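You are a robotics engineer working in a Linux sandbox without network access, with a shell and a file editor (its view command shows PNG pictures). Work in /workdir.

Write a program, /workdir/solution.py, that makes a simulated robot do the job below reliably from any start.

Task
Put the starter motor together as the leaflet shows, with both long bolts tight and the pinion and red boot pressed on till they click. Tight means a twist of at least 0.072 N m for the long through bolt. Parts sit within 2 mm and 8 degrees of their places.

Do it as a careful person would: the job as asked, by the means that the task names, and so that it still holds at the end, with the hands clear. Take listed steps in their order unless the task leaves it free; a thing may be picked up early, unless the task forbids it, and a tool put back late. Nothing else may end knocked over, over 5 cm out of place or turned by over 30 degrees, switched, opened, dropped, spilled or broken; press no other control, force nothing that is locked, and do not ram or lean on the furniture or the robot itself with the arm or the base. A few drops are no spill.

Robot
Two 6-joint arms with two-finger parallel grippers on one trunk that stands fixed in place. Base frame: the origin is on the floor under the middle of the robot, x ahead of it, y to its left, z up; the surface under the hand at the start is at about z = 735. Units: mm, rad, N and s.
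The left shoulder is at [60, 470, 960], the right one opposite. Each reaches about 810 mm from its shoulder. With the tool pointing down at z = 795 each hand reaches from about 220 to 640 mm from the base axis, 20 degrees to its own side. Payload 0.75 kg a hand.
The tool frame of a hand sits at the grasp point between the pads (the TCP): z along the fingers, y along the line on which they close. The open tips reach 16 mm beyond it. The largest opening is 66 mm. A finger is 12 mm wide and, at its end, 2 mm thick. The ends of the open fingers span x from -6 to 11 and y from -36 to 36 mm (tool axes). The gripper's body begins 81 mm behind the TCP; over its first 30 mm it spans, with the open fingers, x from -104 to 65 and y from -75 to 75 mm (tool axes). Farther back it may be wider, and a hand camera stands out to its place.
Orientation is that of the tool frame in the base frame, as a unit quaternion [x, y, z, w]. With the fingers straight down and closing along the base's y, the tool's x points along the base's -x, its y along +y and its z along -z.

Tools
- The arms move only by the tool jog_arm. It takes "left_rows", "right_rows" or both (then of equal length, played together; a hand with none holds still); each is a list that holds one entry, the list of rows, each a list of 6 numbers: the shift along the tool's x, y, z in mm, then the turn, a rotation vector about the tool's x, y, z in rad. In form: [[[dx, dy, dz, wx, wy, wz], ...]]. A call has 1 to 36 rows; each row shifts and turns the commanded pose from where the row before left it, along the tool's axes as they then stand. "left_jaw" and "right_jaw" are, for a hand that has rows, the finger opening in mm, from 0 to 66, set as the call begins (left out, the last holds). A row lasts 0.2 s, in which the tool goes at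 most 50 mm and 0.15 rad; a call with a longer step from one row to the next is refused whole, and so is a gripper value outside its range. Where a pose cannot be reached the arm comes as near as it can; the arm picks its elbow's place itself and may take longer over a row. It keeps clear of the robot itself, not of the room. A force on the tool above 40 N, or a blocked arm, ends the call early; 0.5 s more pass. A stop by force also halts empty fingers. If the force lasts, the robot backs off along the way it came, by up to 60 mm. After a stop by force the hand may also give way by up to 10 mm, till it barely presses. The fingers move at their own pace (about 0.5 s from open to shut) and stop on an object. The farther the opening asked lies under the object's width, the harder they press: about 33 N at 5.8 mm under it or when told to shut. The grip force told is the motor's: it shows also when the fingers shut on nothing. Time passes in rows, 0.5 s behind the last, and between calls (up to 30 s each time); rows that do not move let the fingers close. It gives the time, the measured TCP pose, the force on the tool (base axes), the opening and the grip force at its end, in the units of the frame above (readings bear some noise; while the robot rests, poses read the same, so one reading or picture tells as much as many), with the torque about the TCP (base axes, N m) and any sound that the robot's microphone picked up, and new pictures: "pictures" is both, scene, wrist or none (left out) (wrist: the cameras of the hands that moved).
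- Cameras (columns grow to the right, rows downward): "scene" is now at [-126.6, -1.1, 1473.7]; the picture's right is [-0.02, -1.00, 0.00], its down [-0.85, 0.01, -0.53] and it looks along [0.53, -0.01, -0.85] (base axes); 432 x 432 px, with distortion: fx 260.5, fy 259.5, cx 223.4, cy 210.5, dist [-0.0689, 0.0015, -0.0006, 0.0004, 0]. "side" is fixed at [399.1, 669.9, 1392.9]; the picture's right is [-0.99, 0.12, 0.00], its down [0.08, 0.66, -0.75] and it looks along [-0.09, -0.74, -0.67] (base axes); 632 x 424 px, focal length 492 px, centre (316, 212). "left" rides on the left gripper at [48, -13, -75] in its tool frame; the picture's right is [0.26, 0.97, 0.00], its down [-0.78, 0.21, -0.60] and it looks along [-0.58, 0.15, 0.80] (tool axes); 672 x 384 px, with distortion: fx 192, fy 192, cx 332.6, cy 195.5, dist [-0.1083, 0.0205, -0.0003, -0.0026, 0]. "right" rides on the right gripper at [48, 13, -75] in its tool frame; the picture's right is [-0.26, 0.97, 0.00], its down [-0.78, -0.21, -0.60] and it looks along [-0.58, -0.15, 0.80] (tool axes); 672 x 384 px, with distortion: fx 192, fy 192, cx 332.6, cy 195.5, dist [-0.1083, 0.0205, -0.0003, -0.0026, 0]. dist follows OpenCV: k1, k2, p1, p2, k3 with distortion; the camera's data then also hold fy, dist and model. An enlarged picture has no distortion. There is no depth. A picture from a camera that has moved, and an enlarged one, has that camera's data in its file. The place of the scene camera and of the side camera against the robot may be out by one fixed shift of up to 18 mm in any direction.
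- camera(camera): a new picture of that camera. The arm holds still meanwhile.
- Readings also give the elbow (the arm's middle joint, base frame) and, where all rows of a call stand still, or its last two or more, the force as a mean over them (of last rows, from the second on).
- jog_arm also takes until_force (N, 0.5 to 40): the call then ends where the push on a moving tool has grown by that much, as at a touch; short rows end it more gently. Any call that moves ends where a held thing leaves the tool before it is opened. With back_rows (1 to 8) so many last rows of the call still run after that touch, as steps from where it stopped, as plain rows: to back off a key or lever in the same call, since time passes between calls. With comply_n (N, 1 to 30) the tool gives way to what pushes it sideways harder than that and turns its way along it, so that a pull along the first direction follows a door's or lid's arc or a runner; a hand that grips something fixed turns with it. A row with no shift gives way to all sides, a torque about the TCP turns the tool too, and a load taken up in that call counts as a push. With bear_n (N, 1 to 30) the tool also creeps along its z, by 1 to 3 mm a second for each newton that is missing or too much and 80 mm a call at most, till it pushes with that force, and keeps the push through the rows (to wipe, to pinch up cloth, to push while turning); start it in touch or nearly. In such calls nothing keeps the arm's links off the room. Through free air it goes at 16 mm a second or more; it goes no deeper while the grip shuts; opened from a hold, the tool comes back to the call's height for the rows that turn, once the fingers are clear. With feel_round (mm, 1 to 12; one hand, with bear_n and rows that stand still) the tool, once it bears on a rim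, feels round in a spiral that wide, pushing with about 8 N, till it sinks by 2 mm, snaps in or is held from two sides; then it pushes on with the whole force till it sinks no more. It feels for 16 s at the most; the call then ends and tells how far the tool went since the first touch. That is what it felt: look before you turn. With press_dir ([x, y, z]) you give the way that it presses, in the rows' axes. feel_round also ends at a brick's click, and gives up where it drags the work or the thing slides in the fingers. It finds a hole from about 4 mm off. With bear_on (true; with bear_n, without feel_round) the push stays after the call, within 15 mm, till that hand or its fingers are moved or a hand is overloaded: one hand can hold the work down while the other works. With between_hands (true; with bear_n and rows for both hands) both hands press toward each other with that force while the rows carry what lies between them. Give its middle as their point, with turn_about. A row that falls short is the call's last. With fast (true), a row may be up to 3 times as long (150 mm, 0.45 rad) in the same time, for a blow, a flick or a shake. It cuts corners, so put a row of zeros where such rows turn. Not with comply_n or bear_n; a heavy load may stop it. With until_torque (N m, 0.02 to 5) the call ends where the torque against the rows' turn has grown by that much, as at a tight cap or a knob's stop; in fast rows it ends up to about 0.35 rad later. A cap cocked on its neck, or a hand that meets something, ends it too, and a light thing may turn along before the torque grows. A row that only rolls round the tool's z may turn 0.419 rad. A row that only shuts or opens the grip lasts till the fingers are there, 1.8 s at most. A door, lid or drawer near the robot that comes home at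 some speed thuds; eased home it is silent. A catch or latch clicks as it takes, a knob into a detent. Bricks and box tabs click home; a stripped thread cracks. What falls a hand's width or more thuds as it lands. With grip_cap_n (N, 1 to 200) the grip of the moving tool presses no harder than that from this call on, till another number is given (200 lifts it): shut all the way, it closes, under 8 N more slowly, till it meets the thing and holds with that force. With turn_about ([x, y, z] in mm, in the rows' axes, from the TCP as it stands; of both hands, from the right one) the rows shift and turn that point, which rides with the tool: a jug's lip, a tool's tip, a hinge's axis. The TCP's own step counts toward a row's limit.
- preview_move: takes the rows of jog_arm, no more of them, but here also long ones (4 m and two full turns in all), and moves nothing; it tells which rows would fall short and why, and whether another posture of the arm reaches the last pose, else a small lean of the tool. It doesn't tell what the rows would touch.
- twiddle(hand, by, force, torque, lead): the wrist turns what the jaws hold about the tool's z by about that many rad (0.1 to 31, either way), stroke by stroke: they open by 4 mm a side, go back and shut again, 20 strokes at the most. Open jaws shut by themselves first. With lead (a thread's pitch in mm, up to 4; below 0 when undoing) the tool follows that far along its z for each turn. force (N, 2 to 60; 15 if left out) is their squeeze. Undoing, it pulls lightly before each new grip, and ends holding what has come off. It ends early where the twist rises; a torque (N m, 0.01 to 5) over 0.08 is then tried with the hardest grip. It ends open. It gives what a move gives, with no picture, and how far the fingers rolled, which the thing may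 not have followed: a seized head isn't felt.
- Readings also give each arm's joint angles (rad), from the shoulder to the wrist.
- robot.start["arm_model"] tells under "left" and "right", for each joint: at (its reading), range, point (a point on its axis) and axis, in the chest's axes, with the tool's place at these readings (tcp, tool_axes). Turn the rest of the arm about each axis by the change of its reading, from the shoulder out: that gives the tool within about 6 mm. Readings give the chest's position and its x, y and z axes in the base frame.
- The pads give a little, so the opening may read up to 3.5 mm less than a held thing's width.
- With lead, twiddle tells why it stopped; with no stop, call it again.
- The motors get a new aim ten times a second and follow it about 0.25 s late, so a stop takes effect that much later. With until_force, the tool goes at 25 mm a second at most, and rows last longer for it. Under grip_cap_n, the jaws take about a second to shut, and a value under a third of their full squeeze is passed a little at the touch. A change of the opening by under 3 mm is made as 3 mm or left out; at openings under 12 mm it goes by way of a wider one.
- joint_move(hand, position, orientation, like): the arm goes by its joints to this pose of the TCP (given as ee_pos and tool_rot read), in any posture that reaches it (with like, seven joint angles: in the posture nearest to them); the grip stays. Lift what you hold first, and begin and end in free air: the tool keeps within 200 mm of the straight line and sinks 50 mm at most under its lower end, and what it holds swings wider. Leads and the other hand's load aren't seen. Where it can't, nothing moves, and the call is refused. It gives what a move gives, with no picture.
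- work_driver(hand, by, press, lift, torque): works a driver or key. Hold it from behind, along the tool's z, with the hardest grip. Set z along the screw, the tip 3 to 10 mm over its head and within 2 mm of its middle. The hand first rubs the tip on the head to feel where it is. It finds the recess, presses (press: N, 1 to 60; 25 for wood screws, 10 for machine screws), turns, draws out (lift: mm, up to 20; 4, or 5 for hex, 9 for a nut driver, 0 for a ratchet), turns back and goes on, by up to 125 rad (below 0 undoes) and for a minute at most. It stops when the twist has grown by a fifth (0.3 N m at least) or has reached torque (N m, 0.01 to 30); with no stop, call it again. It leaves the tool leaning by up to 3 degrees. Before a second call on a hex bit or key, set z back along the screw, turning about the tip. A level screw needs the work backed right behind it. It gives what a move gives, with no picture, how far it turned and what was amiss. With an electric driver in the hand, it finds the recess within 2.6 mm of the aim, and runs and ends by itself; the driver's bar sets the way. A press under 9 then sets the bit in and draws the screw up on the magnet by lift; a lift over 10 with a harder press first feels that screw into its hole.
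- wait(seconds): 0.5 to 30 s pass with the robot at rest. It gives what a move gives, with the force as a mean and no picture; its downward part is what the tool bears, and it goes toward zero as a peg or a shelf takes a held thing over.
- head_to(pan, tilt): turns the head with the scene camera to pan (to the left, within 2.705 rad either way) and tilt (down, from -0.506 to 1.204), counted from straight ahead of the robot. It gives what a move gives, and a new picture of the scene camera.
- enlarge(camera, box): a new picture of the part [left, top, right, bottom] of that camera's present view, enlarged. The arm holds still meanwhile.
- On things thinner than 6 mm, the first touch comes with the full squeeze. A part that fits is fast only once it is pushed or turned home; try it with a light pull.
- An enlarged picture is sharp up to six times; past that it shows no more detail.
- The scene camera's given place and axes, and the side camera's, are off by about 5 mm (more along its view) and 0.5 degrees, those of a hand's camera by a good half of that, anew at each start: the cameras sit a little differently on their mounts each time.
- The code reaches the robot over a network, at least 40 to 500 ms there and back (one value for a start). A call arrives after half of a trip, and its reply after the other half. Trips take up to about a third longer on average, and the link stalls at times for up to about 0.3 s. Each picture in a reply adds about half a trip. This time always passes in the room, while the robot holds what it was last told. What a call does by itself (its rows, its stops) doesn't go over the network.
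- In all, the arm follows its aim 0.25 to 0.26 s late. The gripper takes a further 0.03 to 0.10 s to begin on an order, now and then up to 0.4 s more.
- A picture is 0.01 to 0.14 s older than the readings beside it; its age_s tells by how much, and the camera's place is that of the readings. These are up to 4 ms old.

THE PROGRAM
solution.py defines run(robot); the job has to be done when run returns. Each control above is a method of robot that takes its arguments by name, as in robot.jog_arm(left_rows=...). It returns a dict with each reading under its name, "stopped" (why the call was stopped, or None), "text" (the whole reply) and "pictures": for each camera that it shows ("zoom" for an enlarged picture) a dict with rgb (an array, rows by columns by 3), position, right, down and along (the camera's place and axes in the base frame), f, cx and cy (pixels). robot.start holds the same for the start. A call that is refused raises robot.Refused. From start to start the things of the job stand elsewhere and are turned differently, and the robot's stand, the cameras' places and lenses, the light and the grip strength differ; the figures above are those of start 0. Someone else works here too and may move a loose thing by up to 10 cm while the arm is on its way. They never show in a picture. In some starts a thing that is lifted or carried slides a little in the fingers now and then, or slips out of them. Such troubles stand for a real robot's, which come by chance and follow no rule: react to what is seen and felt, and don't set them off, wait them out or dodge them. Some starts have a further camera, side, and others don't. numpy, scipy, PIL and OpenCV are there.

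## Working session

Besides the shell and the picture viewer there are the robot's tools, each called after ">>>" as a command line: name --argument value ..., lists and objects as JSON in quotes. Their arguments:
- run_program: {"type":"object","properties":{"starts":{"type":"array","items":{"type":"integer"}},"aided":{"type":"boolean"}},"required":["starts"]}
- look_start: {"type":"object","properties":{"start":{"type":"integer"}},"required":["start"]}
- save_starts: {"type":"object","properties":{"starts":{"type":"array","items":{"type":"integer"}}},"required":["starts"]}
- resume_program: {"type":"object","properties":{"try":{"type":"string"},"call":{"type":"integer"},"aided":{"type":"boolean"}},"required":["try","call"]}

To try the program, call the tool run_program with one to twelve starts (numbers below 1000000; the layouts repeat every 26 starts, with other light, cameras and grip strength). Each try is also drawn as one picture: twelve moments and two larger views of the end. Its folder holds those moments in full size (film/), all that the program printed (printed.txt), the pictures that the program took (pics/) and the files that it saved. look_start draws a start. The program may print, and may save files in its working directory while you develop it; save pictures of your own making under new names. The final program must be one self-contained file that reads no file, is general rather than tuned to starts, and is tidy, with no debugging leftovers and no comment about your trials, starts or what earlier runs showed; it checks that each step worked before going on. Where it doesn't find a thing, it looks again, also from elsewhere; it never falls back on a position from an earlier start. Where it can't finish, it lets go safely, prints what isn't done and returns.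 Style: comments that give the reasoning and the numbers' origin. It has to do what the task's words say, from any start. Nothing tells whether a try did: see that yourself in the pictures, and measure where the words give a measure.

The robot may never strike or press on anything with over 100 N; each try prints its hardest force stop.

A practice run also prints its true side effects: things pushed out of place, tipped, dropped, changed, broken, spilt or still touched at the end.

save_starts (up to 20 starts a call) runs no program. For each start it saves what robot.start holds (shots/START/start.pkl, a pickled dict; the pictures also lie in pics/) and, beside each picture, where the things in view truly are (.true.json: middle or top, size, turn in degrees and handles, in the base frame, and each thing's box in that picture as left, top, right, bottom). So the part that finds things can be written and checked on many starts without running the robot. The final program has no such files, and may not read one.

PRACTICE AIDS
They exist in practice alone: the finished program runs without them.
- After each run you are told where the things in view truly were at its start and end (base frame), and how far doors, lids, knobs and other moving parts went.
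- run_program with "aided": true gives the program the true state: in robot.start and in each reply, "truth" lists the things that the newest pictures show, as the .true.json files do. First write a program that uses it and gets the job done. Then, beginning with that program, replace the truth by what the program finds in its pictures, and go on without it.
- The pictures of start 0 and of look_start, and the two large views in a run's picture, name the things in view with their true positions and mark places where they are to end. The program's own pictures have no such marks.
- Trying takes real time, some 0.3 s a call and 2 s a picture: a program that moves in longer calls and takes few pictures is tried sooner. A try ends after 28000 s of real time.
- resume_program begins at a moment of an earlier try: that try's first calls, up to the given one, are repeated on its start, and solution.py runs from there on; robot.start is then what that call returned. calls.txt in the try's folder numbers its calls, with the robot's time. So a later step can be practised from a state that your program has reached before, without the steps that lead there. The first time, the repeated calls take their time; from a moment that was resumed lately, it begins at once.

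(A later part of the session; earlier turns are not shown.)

```bash
cd /workdir; cat src/k_steps.py src/l_hands.py
```

```text
# ---------------------------------------------------------------------------
# The leaflet's steps
# ---------------------------------------------------------------------------

class Step(NamedTuple):
    kind: Kind
    seat: tuple  # where its foot belongs, in the bracket's frame
    guide: Kind  # the part that it has to get into or over
    mouth: float  # how high over the seat it gets to the first tight place
    clear: float  # how high over the seat it is clear of all the rest
    inside: float  # below this height it is past the last tight place, and may be let go
    most_lean: float = 48
    cant: float = 0  # degrees; the ring is tipped up so that the finger inside it passes the armature

    @property
    def release(self):
        """A height at which the hand must have room to let go."""
        return self.mouth + 2 if self.cant else min(self.inside - 0.7, 4)


STEPS = [
    Step(BEARING, (0, 0, 8.1), BRACKET, 4.3, 16, 3.0),
    Step(HOLDER, (0, 0, 12.8), BRACKET, 6.2, 12, 4.2),
    Step(BRUSH, (0, BOX, 15.0), HOLDER, 7, 10, 4.8, most_lean=54),
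    Step(BRUSH, (0, -BOX, 15.0), HOLDER, 7, 14, 4.8, most_lean=54),
    Step(ARMATURE, (0, 0, 2.5), BRACKET, 12.6, 26, 3.0),
    Step(RING, (0, 0, 10.4), BRACKET, 8.2, 94, 4.8, most_lean=30, cant=22),
    Step(HOUSING, (0, 0, 13.7), ARMATURE, 34.3, 91, 2.2),
    Step(SHIM, (0, 0, 67), ARMATURE, 35.3, 38, 6.0),
    Step(COVER, (0, 0, 65.2), ARMATURE, 37.1, 40, 2.5),
    Step(BOLT, (0, EAR, 10), COVER, 65.1, 68, 3.0),
    Step(BOLT, (0, -EAR, 10), COVER, 65.1, 70, 3.0),
    Step(PINION, (0, 0, 90), ARMATURE, 12.3, 14, 9.0),
    Step(BOOT, (STUD, 0, 10.1), BRACKET, 12.4, 14, 9.0, most_lean=30)]
# The large and the plain are looked for first, so that the small are not mistaken for bits of them.
SEARCH_ORDER = [BRACKET, COVER, HOUSING, ARMATURE, BOOT, RING, HOLDER, BEARING, SHIM, BOLT, PINION, BRUSH]
SEEN = 0.38  # a part is there if this share of its edges is; true fits give 0.45 to 0.7


# ---------------------------------------------------------------------------
# Keeping track of the parts and the motor
# ---------------------------------------------------------------------------

class Scout:
    def __init__(self, robot):
        self.robot, self.room = robot, Room()
        self.arms = [Arm(robot, side) for side in ("left", "right")]
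        self.bracket = self.room.bracket
        self.room.parts += [Part(step.kind) for step in STEPS]
        self.misses = []  # (kind, place) where a close look did not find it
        self.scene = self.home = None

    @property
    def hold(self):
        return next((arm.hold for arm in self.arms if arm.hold), None)

    def use(self, arm):
        """The other arm makes way; with None, both do."""
        for other in self.arms:
            if other is not arm:
                self.room.park(other)

    def survey(self):
        self.use(None)
        return Survey(overview(self.robot, "scene", self.scene))

    def find_board(self):
        self.use(None)
        for tilt in (0.9, 0.8, 1.0):
            self.scene = View(self.robot.head_to(pan=0.0, tilt=tilt)["pictures"]["scene"])
            survey = self.survey()
            board = survey.board()
            if board.share < SEEN:
                continue
            # The board lies level on the bench and its size is known: that corrects the camera's given place.
            self.room.board = pose([*board.T[:2, 3], BOARD_Z]) @ spin(heading(board.T))
            for view in (self.scene, survey.view):
                view.T = self.room.board @ inv(board.T) @ view.T
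            leaflet = survey.leaflet()
            self.room.walls[1:] = [] if leaflet is None else [Hull(apply(leaflet, LEAFLET.corners), False)]
            self.take_stock(survey)
            if self.bracket.T is not None:
                self.bracket.T, self.bracket.in_motor = upright(self.bracket.T), np.eye(4)
                return
        raise Trouble("the parts board with the end bracket is not in sight")

    def get_ready(self):
        """Calibrate both arms on the bracket; that counts only if it has stayed put meanwhile."""
        self.find_board()
        for arm in self.arms:
            for _ in range(3):
                self.use(arm)
                arm.errors, was = np.zeros(len(ERROR_SPREAD)), self.bracket.T
                calibrated = calibrate(arm, self.room, self.bracket)
                self.find_motor()
                note("calibrated", BRACKET, ok=calibrated, change=gap(was, self.bracket.T))
                if calibrated and np.linalg.norm(gap(was, self.bracket.T)[:2]) < 3:
                    self.place_motor(was)
                    break
            else:
                raise Trouble(f"the {arm.side} hand does not see the bracket")

    # -- loose parts

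    def miss(self, part):
        """It is not where it was thought to be, so it has to be searched for."""
        if part is not self.bracket:
            self.misses.append((part.kind, part.centre))
            part.T = None

    def missed(self, kind, place):
        return sum(k is kind and np.linalg.norm(p - place) < 12 for k, p in self.misses)

    def take_stock(self, survey, only=None):
        """Place the loose parts by a survey, or only this one."""
        room = self.room
        wanted = [only] if only else [p for p in room.parts if p.in_motor is None]
        for part in room.parts:
            if part.T is not None and part not in wanted:
                survey.take(part.body, 2)
        for part in sorted(wanted, key=lambda p: SEARCH_ORDER.index(p.kind)):
            part.T = next((T for score, share, T in survey.candidates(part.kind, room)
                           if score > 0.03 and self.missed(part.kind, apply(T, part.kind.middle)) < 2), None)
            if part.T is not None:
                survey.take(part.body, 2)
        if not only:
            for body in [p.body for p in room.parts if p.T is not None] + [(FIXTURES, room.board), (room.walls, np.eye(4))]:
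                survey.take(body, 6)
            room.clutter = survey.clutter()

    def search(self, part):
        """Look over the bench from the head; failing that, from the hands, which see behind things."""
        self.take_stock(self.survey())
        for x, y in itertools.product((70, -40), (150, -150, 300, 0, -300)):
            if part.T is not None:
                return
            arm = self.look_at(apply(self.room.board, (x, y, 0)), 150, 0)
            view = arm.view_of(self.robot.camera(camera=arm.side)["pictures"][arm.side])
            survey = Survey(overview(self.robot, arm.side, view))
            survey.take(view.near[0], 3)
            self.take_stock(survey, part)

    def look_at(self, point, distance, yaw):
        """Point the hand that does it most easily at a place, and return its arm."""
        yaws, tilts = [yaw + d for d in (0, -25, 25, -50, 50)], [12, 6, 18, 24, 30, 36, 42, 48]
        for farther in (0, 30, 60):
            spots = [(*spot, arm) for arm in self.arms
                     for spot in itertools.islice(self.room.viewpoints(arm, point, distance + farther, yaws, tilts), 1)]
            if spots:
                _, T, arm = min(spots, key=lambda spot: spot[0])
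                self.use(arm)
                self.room.travel(arm, T, jaw=66)
                return arm
        raise Trouble("a place is out of both hands' sight")

    def surroundings(self, part):
        return self.room.bodies([part], part.centre)

    def frame(self, part, T, margin):
        """Points to frame what shows of a part at T."""
        points = apply(T, part.kind.outline)
        if part.kind is BOLT and self.room.on_rest(BOLT, T):
            points = apply(T, [Z * 55, Z * BOLT.height])
        return (points[:, None] + margin * CUBE_DIRECTIONS).reshape(-1, 3)

    def locate(self, part):
        """Find out from close by how a loose part lies."""
        for _ in range(6):
            if part.T is None:
                self.search(part)
            if part.T is None:
                break
            top = np.r_[part.centre[:2], apply(part.T, part.kind.outline)[:, 2].max()]
            arm = self.look_at(top, 45, 50 * self.missed(part.kind, part.centre))
            view = arm.look(self.frame(part, part.T, 16))
            fit = recognise(part.kind, part.T, view, self.room, self.surroundings(part), 15)
            note("locate", part.kind, view, fit)
            if fit.share > SEEN:
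                part.T = fit.T
                return
            self.miss(part)
        raise Trouble(f"the {part.kind.name} is not to be found")

    # -- the motor

    @property
    def fitted(self):
        return [p for p in self.room.parts if p.in_motor is not None]

    @property
    def motor(self):
        """The solids of all that is fitted, in the bracket's frame."""
        return [Placed(solid, p.in_motor) for p in self.fitted for solid in p.kind.solids]

    def place_motor(self, T):
        for part in self.fitted:
            part.T = T @ part.in_motor

    def find_motor(self):
        """Look for the motor from the head: first where it was, then up to 110 mm round there."""
        self.use(None)
        for doubt, turn in ((6, 0), (110, 40)):
            frame = zoom_frame(self.scene, ball(self.bracket.centre + 30 * Z, 75 + doubt))
            view = View(self.robot.enlarge(camera="scene", box=frame)["pictures"]["zoom"], self.scene.T)
            guesses = [upright(self.bracket.T) @ spin(a * DEG) for a in range(-turn, turn + 1, 8)]
            fit = match(self.motor, guesses, view, doubt, [8, 8, 0.3, 0.003, 0.003, 0.1], self.surroundings(self.bracket)[:1], 4)
            note("found", BRACKET, change=gap(self.bracket.T, fit.T), share=fit.share)
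            if fit.share > SEEN:
                return self.place_motor(upright(fit.T))
        raise Trouble("the motor is not to be found")

    def sight_motor(self, arm, point, guide=None):
        """Take the motor's place afresh from a picture of what lies round this point of it.
        It stands loose on the board, so any touch may have shifted or turned it."""
        spread = [2, 2, 2, 0.004, 0.004, 0.03]
        for doubt, turn in ((7, 5), (35, 20), (7, 5)):
            view = arm.look(np.vstack([ball(point, 24), ball(self.bracket.centre, 23 + doubt)]))
            view.near += [(arm.hold.part.kind.solids, arm.hold.T)] if arm.hold else []
            hidden = self.room.bodies(self.fitted, point)
            level = pose(self.bracket.T[:3, 3]) @ spin(heading(self.bracket.T))
            fit = fit_edges(self.motor, level, [view], spread, hidden, 5.5)
            guesses = [level @ spin(a * DEG) for a in range(-turn, turn + 1, 5)]
            moved = match(self.motor, guesses, view, doubt, spread, hidden, start=5.5)
            fit = moved if moved.share > fit.share + 0.02 else fit
            note("motor", BRACKET, view, fit, solids=self.motor, change=gap(self.bracket.T, fit.T))
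            if fit.share > SEEN - 0.03:
                point = apply(fit.T @ inv(self.bracket.T), point)
                self.place_motor(fit.T)
                if doubt < 10:
                    if guide not in (None, self.bracket):
                        self.refit(guide, view)
                    return view
            elif doubt > 10:
                break
        raise Lost("the motor is not where it was")

    def refit(self, part, view):
        """A fitted part has some play: the armature leans in its bearing, the others shift and turn."""
        spread = [0.2, 0.2, 0.2, 0.012, 0.012, 0.01] if part.kind is ARMATURE else [0.4, 0.4, 0.1, 0.003, 0.003, 0.02]
        fit = fit_edges(part.kind.solids, part.T, [view], spread, self.surroundings(part), 5.5)
        note("refit", part.kind, view, fit, change=gap(part.T, fit.T))
        if fit.share > SEEN and fit.length > 100:
            part.T, part.in_motor = fit.T, inv(self.bracket.T) @ fit.T


def upright(T):
    """T, standing level on the board."""
    return pose([*T[:2, 3], BOARD_Z]) @ spin(heading(T))


# ---------------------------------------------------------------------------
# Taking parts up and putting them down
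# ---------------------------------------------------------------------------

CARRY_MARGIN = 20  # mm round a carried part, which may slide in the fingers on the way
SQUEEZE = {SHIM: 10, BOOT: 5}  # N, for the thin and the soft; all else gets what the gripper has


class Hold:
    """A part in a hand."""

    def __init__(self, plan, part):
        self.arm, self.grasp, self.target, self.part, self.source = plan.arm, plan.grasp, plan.target, part, part.T
        self.in_tool, self.cant = inv(self.arm.tool) @ part.T, np.eye(4)
        self.felt = np.zeros(3)  # how far it has been felt to lie from where it is seen, in the tool's axes
        # The fingers have drawn it to their middle.
        self.in_tool[1, 3] -= apply(self.in_tool, self.grasp.point)[1]

    @property
    def T(self):
        return self.arm.tool @ self.in_tool

    @property
    def hull(self):
        kind = self.part.kind
        ends = [(kind.radius * math.cos(a), kind.radius * math.sin(a), z)
                for a in np.arange(12) * 30 * DEG for z in (0, kind.height)]
        return Hull(apply(self.in_tool, ends), False)

    @property
    def uncanted(self):
        return self.T @ inv(self.cant)

    def tool_for(self, T):
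        return T @ self.cant @ inv(self.in_tool)

    def lies_lower(self, by):
        """A touch has shown that. One camera errs mostly in depth, so it lies that much farther along the line of sight."""
        sight = self.in_tool[:3, 3] - self.arm.mount[:3, 3]
        step = sight * min(by, 2.5) / max(-self.arm.tool[2, :3] @ sight, 0.6 * np.linalg.norm(sight))
        self.felt, self.in_tool = self.felt + step, pose(step) @ self.in_tool


def standoff(T, part):
    """The shift that takes the fingertips of a tool at T back from a part, and clear of its top."""
    tips = apply(T, (TIP_MIDDLE, 0, TIP))
    return approach(T) * (np.clip(apply(part.T, part.kind.outline)[:, 2].max() - tips[2], 0, 25) + 9)


class Handler(Scout):
    def pick(self, part, plan):
        arm, grasp, kind = plan.arm, plan.grasp, part.kind
        self.use(arm)
        T = part.T @ grasp.T
        back = standoff(T, part)
        self.room.travel(arm, pose(back) @ T, margin=12, jaw=grasp.opening)
        # A last look, from almost where the hand will grip, takes out the arm's own errors.
        view = arm.look(self.frame(part, part.T, 6))
        fit = match(kind.solids, [part.T], view, 5, [3, 3, 3, 0.01, 0.01, 0.05], self.surroundings(part), start=5.5)
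        note("pregrasp", kind, view, fit)
        if fit.share < SEEN:
            self.miss(part)
            raise Trouble(f"the {kind.name} is not where it was")
        part.T = fit.T if kind.fold else nearest_alike(kind, fit.T, part.T)
        T, point = part.T @ grasp.T, apply(inv(grasp.T), grasp.point)
        arm.go(pose(back / 2) @ T)
        arm.go(T)
        arm.settle(T, point, across=0.8, along=0.5, tries=8)
        note("grasp", kind, miss=apply(arm.tool, point) - apply(T, point))
        arm.set_jaw(0, rows=1, grip_cap_n=SQUEEZE.get(kind, 200))
        arm.set_jaw(0)
        note("shut", kind, width=arm.width)
        if not grasp.holds(arm.width):
            part.mishaps.append((arm, T[:3, :3]))
            raise Trouble(f"the fingers shut to {arm.width:.1f} mm on the {kind.name}")
        arm.hold, part.T = Hold(plan, part), None
        self.room.lift_clear(arm)
        self.check_hold()

    def check_hold(self):
        """See how the part sits in the fingers; it may have slid since the last look."""
        hold = self.hold
        arm, kind = hold.arm, hold.part.kind
        if not hold.grasp.holds(arm.width):
            raise Trouble(f"the {kind.name} has left the fingers")
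        # Between flat fingers it can shift along them and swing about the closing line, but little else.
        axes = np.kron(np.eye(2), arm.tool[:3, :3])
        spread = axes @ np.diag(np.square([2, 0.5, 2, 0.02, 0.05, 0.03])) @ axes.T
        # The rubber boot flattens between them, to 0.5 mm more than they read.
        flattened = (1 - (arm.width + 0.5) / hold.grasp.width) * (kind is BOOT)
        shape = pose(axes=np.eye(3) - flattened * np.outer(hold.in_tool[1, :3], hold.in_tool[1, :3]))
        solids = [Placed(solid, shape @ pose(-hold.grasp.point)) for solid in kind.solids]
        T = arm.tool @ pose(-hold.felt) @ hold.in_tool @ pose(hold.grasp.point)
        others = self.room.bodies([hold.part], T[:3, 3])
        view = arm.look(self.frame(hold.part, hold.T, 4))
        fit = match(solids, [T], view, 2.5, spread, others, start=5.5)
        if fit.share < SEEN + 0.04:
            view = arm.look(self.frame(hold.part, hold.T, 12))
            swings = [nudge(T, np.r_[0, 0, 0, axes[:3, 1] * a * DEG]) for a in range(-36, 37, 6)]
            swung = match(solids, swings, view, 11, 4 * spread, others, 4)
            fit = swung if swung.share > max(SEEN, fit.share + 0.05) else fit
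        fit = fit._replace(T=fit.T @ pose(-hold.grasp.point))
        note("hold", kind, view, fit, change=gap(hold.in_tool, pose(hold.felt) @ inv(view.tool) @ fit.T))
        if fit.share < SEEN - 0.08:
            raise Trouble(f"the {kind.name} is not seen in the fingers")
        hold.in_tool = pose(hold.felt) @ inv(view.tool) @ fit.T

    def let_go(self):
        """Take the push off, open a little and leave upward."""
        hold, arm = self.hold, self.hold.arm
        arm.follow([arm.q], free=False)
        hold.part.T, arm.hold = hold.T, None
        arm.set_jaw(min(hold.grasp.width + RELEASE, 66), grip_cap_n=200)
        arm.go(pose(standoff(arm.tool, hold.part)) @ arm.tool)
        arm.go(arm.within_reach(up(12) @ arm.tool))
        # Wide open, the fingers hide least from the camera.
        for opening in (66, 50, 36):
            if opening > arm.width and self.room.clearance(arm.tool, fingers(opening), self.room.cloud()) > 4:
                return arm.set_jaw(opening)

    def put_down(self, T):
        hold, hold.cant = self.hold, np.eye(4)
        self.room.travel(hold.arm, hold.tool_for(up(20) @ T), CARRY_MARGIN)
        self.check_hold()
        for height in (6, 1, -3):
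            hold.arm.go(hold.tool_for(up(height) @ T), free=height > 3)
        self.let_go()
```

```bash
cd /workdir; cat src/m_fit.py
```

```text
# ---------------------------------------------------------------------------
# Putting a part into the motor
# ---------------------------------------------------------------------------

# A soft arm that presses down also slides away from its shoulder. So a part comes down a little short
# of its hole and slides in. For each try: by how much short, and how far to the side (mm).
TRIES = [(1.1, 0), (1.1, 0), (0.3, 0), (1.9, 0), (1.1, 0.6), (1.1, -0.6), (0, 0), (1.1, 0), (2.5, 0), (0.7, 0)]
AWKWARD = 24  # a plan that costs more than this is weighed against a detour
ROUND_THE_RING = (((0, 0, 0.8), 57.2, None),)
# The fingertips press on the gear beside the hub, and on the boot's top: their opening, and their
# height over the seat. Before they click, the pinion stands 0.7 mm proud and the boot 1.8 mm.
PRESS_POINTS = {PINION: (13, 10.9), BOOT: (0, 19.8)}
# A push fit takes up to 45 N, and the joints' friction takes up some 7 N more.
# The robot's own force limit ends the last of these pushes.
PUSHES = 14, 21, 27, 32, 36, 46, 52, 58


class Fitter(Handler):
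    def guide(self, step):
        return next(p for p in self.fitted if p.kind is step.guide)

    def course(self, step, height):
        """The pose of a step's part at this height over its seat."""
        guide, seat = self.guide(step), np.array(step.seat, float)
        # The guide's mouth may lie off its ideal place; the armature gives way as the part goes down.
        mouth = (*seat[:2], ARMATURE.height if step.guide is ARMATURE else 0)
        off = apply(guide.in_motor, mouth) - mouth
        share = min(max(height, 0) / step.mouth, 1) if step.guide is ARMATURE else 1
        turn = heading(guide.in_motor) if step.guide is HOLDER else 0
        return self.bracket.T @ pose(seat + off * [share, share, 0] + Z * height) @ spin(turn)

    def aim(self, T):
        """The tool pose that puts the held part at T, or at what counts as T, with the least turn."""
        return self.hold.tool_for(nearest_alike(self.hold.part.kind, T, self.hold.uncanted))

    def height(self, step):
        return apply(inv(self.bracket.T), self.hold.uncanted[:3, 3])[2] - step.seat[2]

    def wish(self, kind):
        """What a grasp has to allow at the seat of the next part of this kind: the arguments of `Planner.move`."""
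        step = [s for s in STEPS if s.kind is kind][sum(p.kind is kind for p in self.fitted)]
        seat = up(step.release) @ self.bracket.T @ pose(step.seat)
        return look_alikes(kind, seat), step.clear + 9, step.most_lean, step.cant

    def shift(self, part, detour):
        note("detour", part.kind, cost=detour.cost, arm=detour.arm.side, lean=detour.grasp.lean)
        self.pick(part, detour)
        self.put_down(detour.target)

    def move_aside(self, part, near):
        """Lay a part down near a place, ready for its own turn. Returns whether there was a way."""
        self.locate(part)
        detour = Planner(self.room, self.arms, part).detour(near, *self.wish(part.kind))
        if detour:
            self.shift(part, detour)
        return bool(detour)

    def fetch(self, part):
        """Take the part in a grasp that will do for its seat. If need be, it is first
        laid down another way, or a taller neighbour is moved out of the hand's way."""
        for _ in range(5):
            self.locate(part)
            planner, wish = Planner(self.room, self.arms, part), self.wish(part.kind)
            plan = planner.move(part.T, *wish)
            detour = (not plan or plan.cost > AWKWARD) and planner.detour((part.centre + self.bracket.centre) / 2, *wish)
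            if plan and not (detour and detour.cost + EXTRA_MOVE < plan.cost):
                note("plan", part.kind, cost=plan.cost, arm=plan.arm.side, lean=plan.grasp.lean)
                return self.pick(part, plan)
            if detour:
                self.shift(part, detour)
                continue
            ways = [(p, (p.centre - part.centre) * [1, 1, 0]) for p in self.room.parts
                    if p.in_motor is None and p.T is not None and p is not part]
            ways.sort(key=lambda way: np.linalg.norm(way[1]) - way[0].kind.height)
            if not any(self.move_aside(p, p.centre + 150 * unit(way)) for p, way in ways[:2]
                       if np.linalg.norm(way) < 40 + p.kind.height + p.kind.radius):
                break
        raise Trouble(f"there is no way to take hold of the {part.kind.name}")

    def look_again(self, step, height):
        """See both the held part and the place at this height that it has to pass."""
        self.check_hold()
        self.sight_motor(self.hold.arm, self.course(step, height)[:3, 3], self.guide(step))

    def insert(self, step):
        hold, arm = self.hold, self.hold.arm
        self.use(arm)
        hold.cant, above = hold.grasp.cant(step.cant), self.course(step, step.clear + 15)
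        self.room.travel(arm, arm.within_reach(hold.tool_for(nearest_alike(step.kind, above, hold.target))), CARRY_MARGIN)
        self.look_again(step, step.mouth)
        T = self.aim(self.course(step, step.release))
        if not np.isfinite(arm.strain(T)) or leeway(self.room, T, arm.width, self.room.cloud()) < -2:
            raise Trouble(f"the {step.kind.name} sits badly in the fingers")
        arm.go(self.aim(self.course(step, step.clear + 4)))
        if step.cant:
            return self.hover(step)
        outward, level = unit((hold.T[:3, 3] - arm.shoulder) * [1, 1, 0]), step.mouth
        for short, aside in TRIES:
            shift = pose(aside * np.cross(Z, outward) - short * outward)
            arm.go(self.aim(shift @ self.course(step, level + 4.5)))
            self.look_again(step, level)
            arm.settle(self.aim(shift @ self.course(step, level + 3)), hold.in_tool[:3, 3], across=0.5, along=1.3, tries=5)
            note("settled", step.kind, off=gap(shift @ self.course(step, level + 3), hold.T)[:3])
            level = self.lower(step, shift @ self.course(step, level))
            if level < step.inside:
                return
            if step.mouth + 0.6 < level < step.mouth + 4 and np.linalg.norm(hold.felt) < 2:
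                hold.lies_lower(level - step.mouth - 0.2)
                level = self.height(step)
        raise Trouble(f"the {step.kind.name} does not go in")

    def lower(self, step, first):
        """Go down by way of the pose `first`, in short moves that keep the push under 8 N,
        until the part goes no farther. Returns the height reached."""
        arm = self.hold.arm
        way = arm.line(self.aim(first))
        while True:
            height = self.height(step)
            arm.follow(way + arm.line(self.aim(self.course(step, max(height - 6.5, -3))), *way[-1:]), free=False)
            way = []
            note("lower", step.kind, h=self.height(step), off=gap(self.course(step, self.height(step)), self.hold.T)[:2], F=arm.force)
            if self.height(step) > height - 0.8 or self.height(step) < 1:
                return self.height(step)

    def hover(self, step):
        """A finger inside the ring cannot pass the spigot: the ring is let go just above it."""
        hold, arm = self.hold, self.hold.arm
        for height in (step.mouth + 30, step.mouth + 7):
            arm.go(self.aim(self.course(step, height)))
            self.look_again(step, step.mouth)
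        spigot = apply(self.bracket.T, BRACKET.cloud)
        for height in np.arange(step.mouth + 0.5, step.mouth + 7, 0.5):
            T = self.aim(self.course(step, height))
            if self.room.clearance(T, fingers(arm.width), spigot) > 1.5:
                break
        arm.settle(T, apply(hold.in_tool, hold.grasp.point), across=0.4, along=0.7, tries=10)
        note("settled", step.kind, off=gap(self.course(step, height), hold.uncanted)[:3], h=height)

    def centre_ring(self, step, ring):
        """A ring that hangs on the spigot lies off centre: the fingers close round it to just its width."""
        seat, cloud = self.course(step, 0), self.room.cloud([ring])
        off = unit((ring.centre - seat[:3, 3]) * [1, 1, 0])
        choices = [(arm.strain(seat @ g.T) + 25 * ((seat @ g.T)[:3, 1] @ np.cross(Z, off)) ** 2 + g.lean / 5, arm, g)
                   for g in grasps(RING, ROUND_THE_RING) if g.lean <= 36 for arm in self.arms]
        for cost, arm, grasp in sorted(choices, key=lambda choice: choice[0]):
            if np.isfinite(cost) and leeway(self.room, up(1) @ seat @ grasp.T, 65, cloud) >= 0:
                self.use(arm)
                self.room.travel(arm, up(100) @ seat @ grasp.T, jaw=65)
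                for height in (20, 5):
                    self.sight_motor(arm, ring.centre)
                    arm.go(up(height) @ self.course(step, 0) @ grasp.T)
                arm.settle(self.course(step, 0) @ grasp.T, Z * TIP, across=0.6, along=0.5, tries=8)
                note("centre", RING, off=gap(self.course(step, 0) @ grasp.T, arm.tool), lean=grasp.lean, cost=cost)
                for opening in (grasp.width, 65):
                    arm.set_jaw(opening)
                return self.room.lift_clear(arm)
        raise Trouble("there is no way to get at the seal ring")

    def touch_top(self, step, part):
        """Set an arm's fingertips on a part that has to be pressed, and return the arm."""
        opening, level = PRESS_POINTS[step.kind]
        cloud, top = self.room.cloud([part]), pose(self.course(step, level)[:3, 3])
        # The hand leans a little, so that it is the tips' lower corner that bears, 1 mm off the axis.
        leans = [(tilt, pose(axes=hand_axes(yaw * DEG, tilt * DEG)) @ pose((-TIP_MIDDLE - 4 * np.sign(tilt), 0, -TIP)))
                 for yaw in range(0, 360, 15) for tilt in range(-37, 40, 5) if abs(tilt) > 2]
        choices = [(arm.strain(top @ T) + (tilt / 8) ** 2, arm, T) for tilt, T in leans for arm in self.arms]
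        for cost, arm, T in sorted(choices, key=lambda choice: choice[0]):
            if np.isfinite(cost) and leeway(self.room, up(-2) @ top @ T, opening, cloud) > 1:
                break
        else:
            raise Trouble(f"there is no way to get at the {step.kind.name}")
        note("plan", step.kind, cost=cost, arm=arm.side, lean=math.acos(-T[2, 2]) / DEG)
        self.use(arm)
        self.room.travel(arm, up(14) @ top @ T, margin=12, jaw=opening)
        for height in (6, 2):
            self.sight_motor(arm, top[:3, 3], self.guide(step))
            top = pose(self.course(step, level)[:3, 3])
            arm.go(up(height) @ top @ T)
        arm.settle(up(2) @ top @ T, Z * TIP, across=0.6, along=1, tries=8)
        for _ in range(4):
            height = arm.tool[2, 3]
            arm.go(up(height - 4 - (top @ T)[2, 3]) @ top @ T, free=False)
            note("touch", step.kind, off=gap(top @ T, arm.tool), F=arm.force)
            if arm.tool[2, 3] > height - 1:
                break
        return arm

    @property
    def clicks(self):
        return sum(arm.clicks for arm in self.arms)

    def press_home(self, step, part, clicks):
        """Press harder and harder until more than so many clicks have been heard."""
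        if self.clicks == clicks:
            arm = self.touch_top(step, part)
            for push in PUSHES:
                with contextlib.suppress(Stopped):
                    arm.bear(push, 6)
                note("press", step.kind, push=push, F=arm.force, z=arm.tool[2, 3])
                if self.clicks > clicks:
                    break
            arm.bear(0)
            self.room.lift_clear(arm)
        if self.clicks == clicks:
            raise Trouble(f"the {step.kind.name} does not click")
        if not self.inspect(step, part):
            raise Trouble(f"the {step.kind.name} is not in its place")

    def inspect(self, step, part):
        """Whether a part has gone home; a second look, from elsewhere, has the last word.
        If it has not, it keeps the pose in which it is seen, or None."""
        kind, left = step.kind, part.T
        for yaw in (0, 60):
            part.T = nearest_alike(kind, self.course(step, 0), left)
            top = apply(part.T, Z * kind.height)
            near = [arm for arm in self.arms if not yaw and np.linalg.norm(arm.tool[:3, 3] - top) < 70]
            arm = near[0] if near else self.look_at(top, 45, yaw)
            self.sight_motor(arm, part.centre)
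            part.T = seated = nearest_alike(kind, self.course(step, 0), left)
            view, others = arm.look(self.frame(part, seated, 9)), self.surroundings(part)
            # If its guide holds it sideways, its place in the picture tells its height.
            home = fit_edges(kind.solids, seated, [view], [0.4, 0.4, 2, 0.015, 0.015, 0.05], others, 8)
            cocked = [nudge(seated, 0.14 * np.r_[Z * kind.radius, rot(Z * a * DEG) @ X]) for a in range(0, 360, 60)]
            guesses = [left] + cocked + [up(h) @ seated for h in (0, step.inside, step.mouth)]
            free = match(kind.solids, guesses, view, 4 + 0.3 * kind.radius, [3, 3, 2, 0.06, 0.06, 0.06], others, 4, 5.5)
            off, free_off = gap(seated, home.T), gap(seated, free.T)
            note("inspect", kind, view, home, off=off, free=free_off, free_share=free.share)
            elsewhere = np.abs(free_off[:3]).max() > 2 or np.linalg.norm(free_off[3:]) > 5 * DEG
            proud = off[2] > (3.5 if kind in PRESS_POINTS else 1.8)
            if home.share > SEEN - 0.03 and not proud and not (elsewhere and free.share > home.share + 0.08):
                found = inv(self.bracket.T) @ home.T
                part.T, part.in_motor = home.T, pose([*found[:2, 3], step.seat[2]]) @ spin(heading(found))
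                return True
        part.T = free.T if free.share > SEEN else None
        return False
```

```bash
cd /workdir; cat src/n_job.py src/z_run.py dev/helpers.py dev/t7.py
```

```text
# ---------------------------------------------------------------------------
# Turning the bolts with the fingers
# ---------------------------------------------------------------------------

EAR_TOP = 75.0  # the height of the cover's ears, on which the bolts' heads come down
BOLT_SEAT = EAR_TOP - 69.8  # the height of a bolt's foot then
HEAD_ROOM = 16  # the opening with which the fingers pass round a head, clear of the cover's boss
LEAD = 0.8 / (2 * math.pi)  # of an M5 thread, mm per rad
WOUND_BACK = -2.8  # rad; the wrist rolls by 3.05 either way


class Stroke(NamedTuple):
    off_axis: float  # how far from the wrist's axis the head is held
    height: float  # of the fingertips over the ear
    least_width: float  # a grip that reads less is too high on the head
    angle: float
    pace: float  # rad a row
    push: float  # N; without it the motor turns along with the bolt
    twist: float = 0  # N m at which the stroke ends


# The fingertips end 1.5 mm behind the wrist's axis: a head that is held near that axis can be spun
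# a long way. A bolt that runs free takes under 0.02 N m.
SPIN = Stroke(1.2, 1.3, 7.0, -2 * WOUND_BACK, 0.3, 14, 0.04)
TEST = Stroke(2.5, 0.6, 7.65, 0.8, 0.04, 14, 0.04)
# The twist grows by 0.076 N m a rad, so a bolt is tight 0.95 rad past its seat. Fingers that squeeze
# with 33 N slip at about 0.09 N m; while they slip slowly, the bolt creeps on by 0.005 N m a stroke.
WRING = Stroke(3, 0.6, 7.65, 0.72, 0.01, 26)
TIGHT, TWIST_PER_N, CREEP = 0.072, 0.09 / 33, 0.005


class Seat:
    """A hand's place over a bolt: the tool's axes, and the ear's height as the hand has come to know it."""

    def __init__(self, bolt, arm, axes, level):
        self.bolt, self.arm, self.axes, self.level, self.squeeze = bolt, arm, axes, level, 0


class Bolter(Fitter):
    def ear(self, bolt):
        return self.bracket.T @ pose((*bolt.in_motor[:2, 3], EAR_TOP))

    def sight_ear(self, bolt, views, level=None):
        """Where a bolt's ear is, from the motor's top alone. One view tells
        its height poorly, so that is then given as `level`."""
        top, ear = [p for p in self.fitted if p.kind in (COVER, BOLT)], self.ear(bolt)
        solids = [Placed(solid, inv(ear) @ p.T) for p in top for solid in p.kind.solids]
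        ear[2, 3] = level or ear[2, 3]
        fit = fit_edges(solids, ear, views, [2, 2, 0.1 if level else 2, 0.01, 0.01, 0.02], self.room.bodies(top, ear[:3, 3]), 8)
        self.place_motor(fit.T @ inv(self.ear(bolt)) @ self.bracket.T)
        note("ear", BOLT, views[-1], z=bolt.in_motor[2, 3], top=fit.share, change=gap(ear, fit.T))
        return fit.T[:3, 3]

    def reach_over(self, bolt):
        """Bring the arm that stands upright most easily over a bolt, and wind its wrist back;
        on the way it sees the ear from three sides."""
        place = self.ear(bolt)[:3, 3]
        spots = [(arm, tilt, hand_axes(math.atan2(*(place - arm.shoulder)[1::-1]), tilt * DEG))
                 for arm in self.arms for tilt in range(0, 10, 2)]
        arm, _, axes = min(spots, key=lambda s: min(s[0].strain(pose(place, s[2]) @ up(-TIP)), 1e3) + 10 * s[1])
        self.use(arm)
        self.room.travel(arm, arm.within_reach(up(36) @ pose(place, axes) @ up(-TIP)), jaw=HEAD_ROOM)
        self.sight_motor(arm, place)
        arm.go(arm.within_reach(up(15) @ pose(self.ear(bolt)[:3, 3], axes) @ up(-TIP)))
        views = []
        for angle in (1.4, -0.7, WOUND_BACK):
            arm.roll(angle - arm.rolled)
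            views.append(arm.look(ball(self.ear(bolt)[:3, 3], 36)))
        return Seat(bolt, arm, axes @ rot(Z * WOUND_BACK), self.sight_ear(bolt, views)[2])

    def take_head(self, seat, stroke):
        arm, bolt, level = seat.arm, seat.bolt, seat.level
        for _ in range(6):
            view = self.sight_motor(arm, self.ear(bolt)[:3, 3])
            ear = np.r_[self.sight_ear(bolt, [view], level)[:2], seat.level]
            T = pose(ear, seat.axes) @ pose((-stroke.off_axis, 0, -TIP - stroke.height))
            arm.settle(T, Z * TIP, across=0.6, along=0.45, tries=12)
            arm.set_jaw(0, rows=1, grip_cap_n=200)
            note("nip", BOLT, miss=apply(inv(T), apply(arm.tool, Z * TIP)) - Z * TIP, width=arm.width, h=seat.level - level)
            if stroke.least_width < arm.width < 9.5:
                seat.squeeze = arm.squeeze
                return
            # A wider grip is on the ear.
            seat.level += 0.5 if arm.width > 9.5 else -0.3
            arm.set_jaw(HEAD_ROOM, rows=1)
            arm.go(up(2) @ T)
        raise Trouble("the fingers miss the bolt's head")

    def turn(self, seat, stroke):
        """One stroke with a fresh grip. Returns why it ended early, or None."""
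        arm, bolt = seat.arm, seat.bolt
        self.take_head(seat, stroke)
        arm.bear(stroke.push, 2)
        ended, start = None, arm.rolled
        try:
            arm.roll(stroke.angle, stroke.pace, **({"until_torque": stroke.twist} if stroke.twist else {}))
        except Stopped as stop:
            ended = "held" if "torque" in str(stop) else "slipped"
        bolt.in_motor[2, 3] = max(bolt.in_motor[2, 3] - (arm.rolled - start) * LEAD, BOLT_SEAT)
        note("stroke", BOLT, twist=stroke.twist, ended=ended, turned=arm.rolled - start, F=arm.force, width=arm.width, y=bolt.in_motor[1, 3])
        arm.bear(0, 2)
        arm.set_jaw(HEAD_ROOM, rows=1)
        arm.roll(WOUND_BACK - arm.rolled)
        return ended

    def run_down(self, seat):
        """Spin a bolt down till it resists, some seven strokes."""
        if not any(self.turn(seat, SPIN) for _ in range(12)):
            raise Trouble("a bolt does not come down on its seat")

    def draw_on(self, bolt):
        seat = self.reach_over(bolt)
        self.run_down(seat)
        self.room.lift_clear(seat.arm)

    def make_tight(self, bolt):
        """Wring a seated bolt to a third over the mark, for longer the weaker the grip. It then
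        has to hold against the mark, or against nearly as much as a weak grip can give."""
        seat = self.reach_over(bolt)
        for _ in range(3):
            self.run_down(seat)
            if self.turn(seat, TEST) != "held":
                continue
            slips_at = TWIST_PER_N * seat.squeeze
            for _ in range(1 + max(math.ceil((4 / 3 * TIGHT - slips_at) / CREEP), 1)):
                self.turn(seat, WRING)
            proof = TEST._replace(angle=0.3, pace=0.02, twist=round(min(TIGHT, 0.8 * slips_at), 3))
            for _ in range(3):
                if self.turn(seat, proof) == "held":
                    return self.room.lift_clear(seat.arm)
                self.turn(seat, WRING)
        raise Trouble("a bolt does not get tight")


# ---------------------------------------------------------------------------
# The whole job
# ---------------------------------------------------------------------------

EASY_STRETCH = 570  # mm from shoulder to wrist; beyond it an upright hand comes to rest 2 mm off in height


class Job(Bolter):
    def stretch(self, T):
        """How far an arm has to stretch to turn the farther bolt of a motor at T."""
        wrists = apply(T, [(0, y, EAR_TOP + HAND_LENGTH - TIP) for y in (-EAR, EAR)])
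        return max(min(np.linalg.norm(wrist - arm.shoulder) for arm in self.arms) for wrist in wrists)

    def set_bracket(self):
        """A bracket that stands too far off for that is set up to 40 mm nearer."""
        bracket = self.bracket
        if bracket.in_motor is not None and self.stretch(bracket.T) < EASY_STRETCH:
            return
        bracket.in_motor = None
        self.locate(bracket)
        if self.home is None:
            self.home, cloud = upright(bracket.T), self.room.cloud([bracket])[:, :2]
            spots = [pose(rot(Z * a * DEG) @ X * d) @ self.home for a in range(120, 241, 15) for d in (10, 20, 30, 40)]
            # Hands work within some 85 mm of the motor's axis.
            spot = min(spots, key=lambda T: self.stretch(T) + max(85 - np.linalg.norm(cloud - T[:2, 3], axis=1).min(), 0))
            plan = Planner(self.room, self.arms, bracket).move(bracket.T, [spot])
            if plan:
                note("plan", BRACKET, cost=plan.cost, arm=plan.arm.side, lean=plan.grasp.lean)
                self.pick(bracket, plan)
                self.put_down(spot)
                self.locate(bracket)
        bracket.T, bracket.in_motor = upright(bracket.T), np.eye(4)

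    def on_motor(self, T):
        return T is not None and np.linalg.norm((T - self.bracket.T)[:2, 3]) < 52

    def fit_part(self, step, part):
        for _ in range(4):
            if not self.hold and self.on_motor(part.T):
                if self.inspect(step, part):
                    return
                if part.kind is RING and part.T is not None:
                    self.centre_ring(step, part)
                    continue
            if not self.hold:
                self.fetch(part)
            self.insert(step)
            self.let_go()
        raise Trouble(f"the {step.kind.name} does not sit in its place")

    def recover(self, trouble, put_back):
        """After a mishap: take the hands up out of the parts, and see what is still held."""
        hold = self.hold
        if hold:
            hold.arm.set_jaw(0)
            if not hold.grasp.holds(hold.arm.width):
                hold.part.T = hold.T if hold.part is not self.bracket and self.on_motor(hold.T) else None
                hold.arm.hold = None
        for arm in self.arms:
            if arm.tool[2, 3] < BOARD_Z + 150:
                if not arm.hold:
                    arm.set_jaw(min(arm.width + 8, 66), grip_cap_n=200)
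                self.room.lift_clear(arm)
        if isinstance(trouble, Lost):
            self.find_motor()
        if self.hold and (put_back or hold.part is self.bracket):
            T = hold.source
            if hold.part is not self.bracket and self.on_motor(T):
                T = pose(Planner(self.room, self.arms, hold.part).free_spots(T[:3, 3])[0]) @ spin(heading(T))
            try:
                self.put_down(T)
            except Trouble:
                self.let_go()

    def persist(self, action, *arguments):
        """Do it, and after a mishap do it again; at every second one, what is held is put back and taken anew."""
        last = None
        for attempt in range(7):
            try:
                if last:
                    self.recover(last, attempt % 2 == 0)
                return action(*arguments)
            except Trouble as trouble:
                print(f"Setback: {trouble}.")
                note("trouble", None, why=str(trouble))
                last = trouble
        raise last

    def tighten(self):
        """The first bolt is only run down at first, so that the cover is drawn on evenly."""
        first, second = (p for p in self.fitted if p.kind is BOLT)
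        # The bolts have lined the cover up.
        for part in (self.guide(STEPS[9]), first, second):
            x, y, z = part.in_motor[:3, 3]
            part.in_motor = pose((0, round(y / EAR) * EAR, z))
        for action, bolt in ((self.draw_on, first), (self.make_tight, second), (self.make_tight, first)):
            self.persist(action, bolt)

    def carry_out(self, step):
        loose = [p for p in self.room.parts if p.kind is step.kind and p.in_motor is None]
        part, clicks = min(loose, key=lambda p: np.inf if p.T is None else -p.centre[1]), self.clicks
        self.persist(self.fit_part, step, part)
        if step.kind in PRESS_POINTS:
            self.persist(self.press_home, step, part, clicks)

    def tasks(self):
        """The job in the leaflet's order: (what is done, how)."""
        yield "finding the parts", self.get_ready
        yield "setting the end bracket", functools.partial(self.persist, self.set_bracket)
        for step in STEPS:
            if step.kind is PINION:
                yield "tightening the bolts", self.tighten
            yield f"fitting the {step.kind.name}", functools.partial(self.carry_out, step)

    def stand_back(self):
        """Put down what is still held, and take both hands away."""
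        for action in (lambda: self.recover(None, True), lambda: self.use(None)):
            try:
                action()
            except Trouble as trouble:
                print(f"The hands may not be clear: {trouble}.")


def run(robot):
    job = Job(robot)
    tasks = list(job.tasks())
    for index, (_, action) in enumerate(tasks):
        try:
            action()
        except (Trouble, robot.Refused) as trouble:
            print(f"Stopped, since {trouble}. Not done: {', '.join(what for what, _ in tasks[index:])}.")
            break
    else:
        print("The starter motor is put together.")
    job.stand_back()


# ---- dev helpers
import pickle, time, traceback
np.set_printoptions(precision=2,suppress=True,linewidth=170)
LOG=[]
def slim(r): return {k:v for k,v in r.items() if k not in('pictures','text','truth')}
def pack(pic): return {**pic,'rgb':cv2.imencode('.png',pic['rgb'])[1]}
def save(robot,name='log.pkl',**kw):
    pickle.dump(dict(start=dict(robot.start),log=LOG,**kw),open(name,'wb'))
KINDS={'bracket':BRACKET,'bearing':BEARING,'holder':HOLDER,'brush':BRUSH,'armature':ARMATURE,'ring':RING,'housing':HOUSING,'shim':SHIM,'cover':COVER,'bolt':BOLT,'pinion':PINION,'boot':BOOT}
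def truth_parts(truth):
    out=[]
    for t in truth:
        k=KINDS.get(t['name'].split()[-1])
        if k:
            p=Part(k); p.T=pose(t['centre'])@spin((t['yaw']+90)*DEG)@pose(-k.middle); p.truth=t
            if k is BRACKET: p.T=pose([*t['centre'][:2],745])@spin((t['yaw']+90)*DEG)
            out.append(p)
    return out
def odd(t): return [l for l in t.split('\n') if not l.startswith(('left','right','clock','chest','head','stops so far'))]
ROBOT=[None]; EVENTS=[]
class Recorder:
    def __init__(s,robot): s._r=robot; s.start=robot.start; s.Refused=robot.Refused; s.n=0; s.clock=0; ROBOT[0]=s
    def __getattr__(s,name):
        f=getattr(s._r,name)
        def call(**k):
            r=f(**k); s.n+=1; s.clock=r.get('clock',s.clock)
            if name not in('enlarge','camera','head_to'):
                kk={a:b for a,b in k.items() if 'rows' not in a}
                LOG.append(dict(tag='call',name=name,n=s.n,args=kk,text=r['text'] if name!='jog_arm' or r['stopped'] or 'bear_n' in k or odd(r['text']) else None,reply=slim(r)))
            else:
                s.pic=list(r['pictures'].values())[0]
                if k.get('camera')=='scene': LOG.append(dict(tag='tile',n=s.n,pic=pack(s.pic)))
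            return r
        return call
def note(what,kind=None,view=None,fit=None,**kw):
    r=ROBOT[0]; e=dict(tag='note',what=what,kind=kind and kind.name,n=r.n,t=r.clock,**kw)
    if 'solids' in e: e['solids']=[(p.kind.name,p.in_motor) for p in JOB[0].fitted]
    if view is not None:
        if not hasattr(view,'packed'): view.packed=dict(rgb=cv2.imencode('.jpg',view.rgb,[cv2.IMWRITE_JPEG_QUALITY,97,cv2.IMWRITE_JPEG_SAMPLING_FACTOR,cv2.IMWRITE_JPEG_SAMPLING_FACTOR_444])[1],f=view.f[0],fy=view.f[1],cx=view.centre[0],cy=view.centre[1],dist=view.dist)
        e.update(pic=view.packed,cam=view.T,tool=view.tool,w=getattr(view,'width_',None),hand=np.array([h.corners for h in view.near[0][0]][0]))
        j=JOB[0]; e['world']=[(p.kind.name,p.T) for p in j.room.parts if p.T is not None]; e['board']=j.room.board
        e['held']=j.hold and (j.hold.part.kind.name,j.hold.T)
    if fit is not None: e.update(T=fit.T,share=fit.share,length=fit.length)
    if view is None and JOB[0]: e['state']=dump_state(JOB[0])
    LOG.append(e)
JOB=[None]

def dump_state(j):
    A=[dict(errors=a.errors.copy(),mount=a.mount,drift=a.drift.copy(),aim=a.aim,aim_known=a.aim_known,q=a.q,clicks=a.clicks,read=a.read,width=a.width,force=a.force) for a in j.arms]
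    h=j.hold
    return dict(arms=A,parts=[{k:v for k,v in vars(p).items() if k!='kind'} for p in j.room.parts],board=j.room.board,walls=[w.corners for w in j.room.walls[1:]],clutter=j.room.clutter,home=j.home,
        scene=j.scene and (j.scene.T,j.scene.f,j.scene.centre,j.scene.dist,j.scene.rgb.shape),
        hold=h and dict(arm=j.arms.index(h.arm),part=j.room.parts.index(h.part),grasp=tuple(h.grasp),rest={k:v for k,v in vars(h).items() if k not in('arm','part','grasp')}))
def resume_job(robot,run,call):
    """robot: the live one; returns (Recorder, Job) in the state logged at that call"""
    d=pickle.load(open('/workdir/runs/%s/log.pkl'%run,'rb')); now=robot.start
    robot=Recorder(robot); robot.start=d['start']; robot.n=call; job=JOB[0]=Job(robot)
    S=[e['state'] for e in d['log'] if 'state' in e and e['n']==call]
    if not S:
        for a in job.arms: a.take(now); a.lose_aim()
        return robot,job
    S=S[-1]
    for a,s in zip(job.arms,S['arms']): vars(a).update(s)
    for p,s in zip(job.room.parts,S['parts']): vars(p).update(s)
    job.room.board=S['board']; job.room.walls+= [Hull(c,False) for c in S['walls']]; job.room.clutter=S['clutter']; job.home=S.get('home')
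    T,f,c,dist,shape=S['scene']; job.scene=View(dict(rgb=np.zeros(shape,np.uint8),f=f[0],fy=f[1],cx=c[0],cy=c[1],dist=dist),T)
    if S['hold']:
        h=S['hold']; H=job.arms[h['arm']].hold=Hold.__new__(Hold); vars(H).update(h['rest'],arm=job.arms[h['arm']],part=job.room.parts[h['part']],grasp=Grasp(*h['grasp']))
    return robot,job
def go_on(robot,job,first=0):
    try:
        for i,(what,action) in list(enumerate(job.tasks()))[first:]:
            note('begin',None,task=i); action(); save(robot)
        note('end'); print('DONE')
    except Trouble as e: print('GAVE UP',what,e)
    except Exception as e: print(traceback.format_exc()[-500:])
    try: job.stand_back()
    except Exception as e: print(traceback.format_exc()[-300:])
    save(robot); print('cpu %.0f'%time.process_time())
def run(robot):
    robot=Recorder(robot); job=JOB[0]=Job(robot); go_on(robot,job)
```

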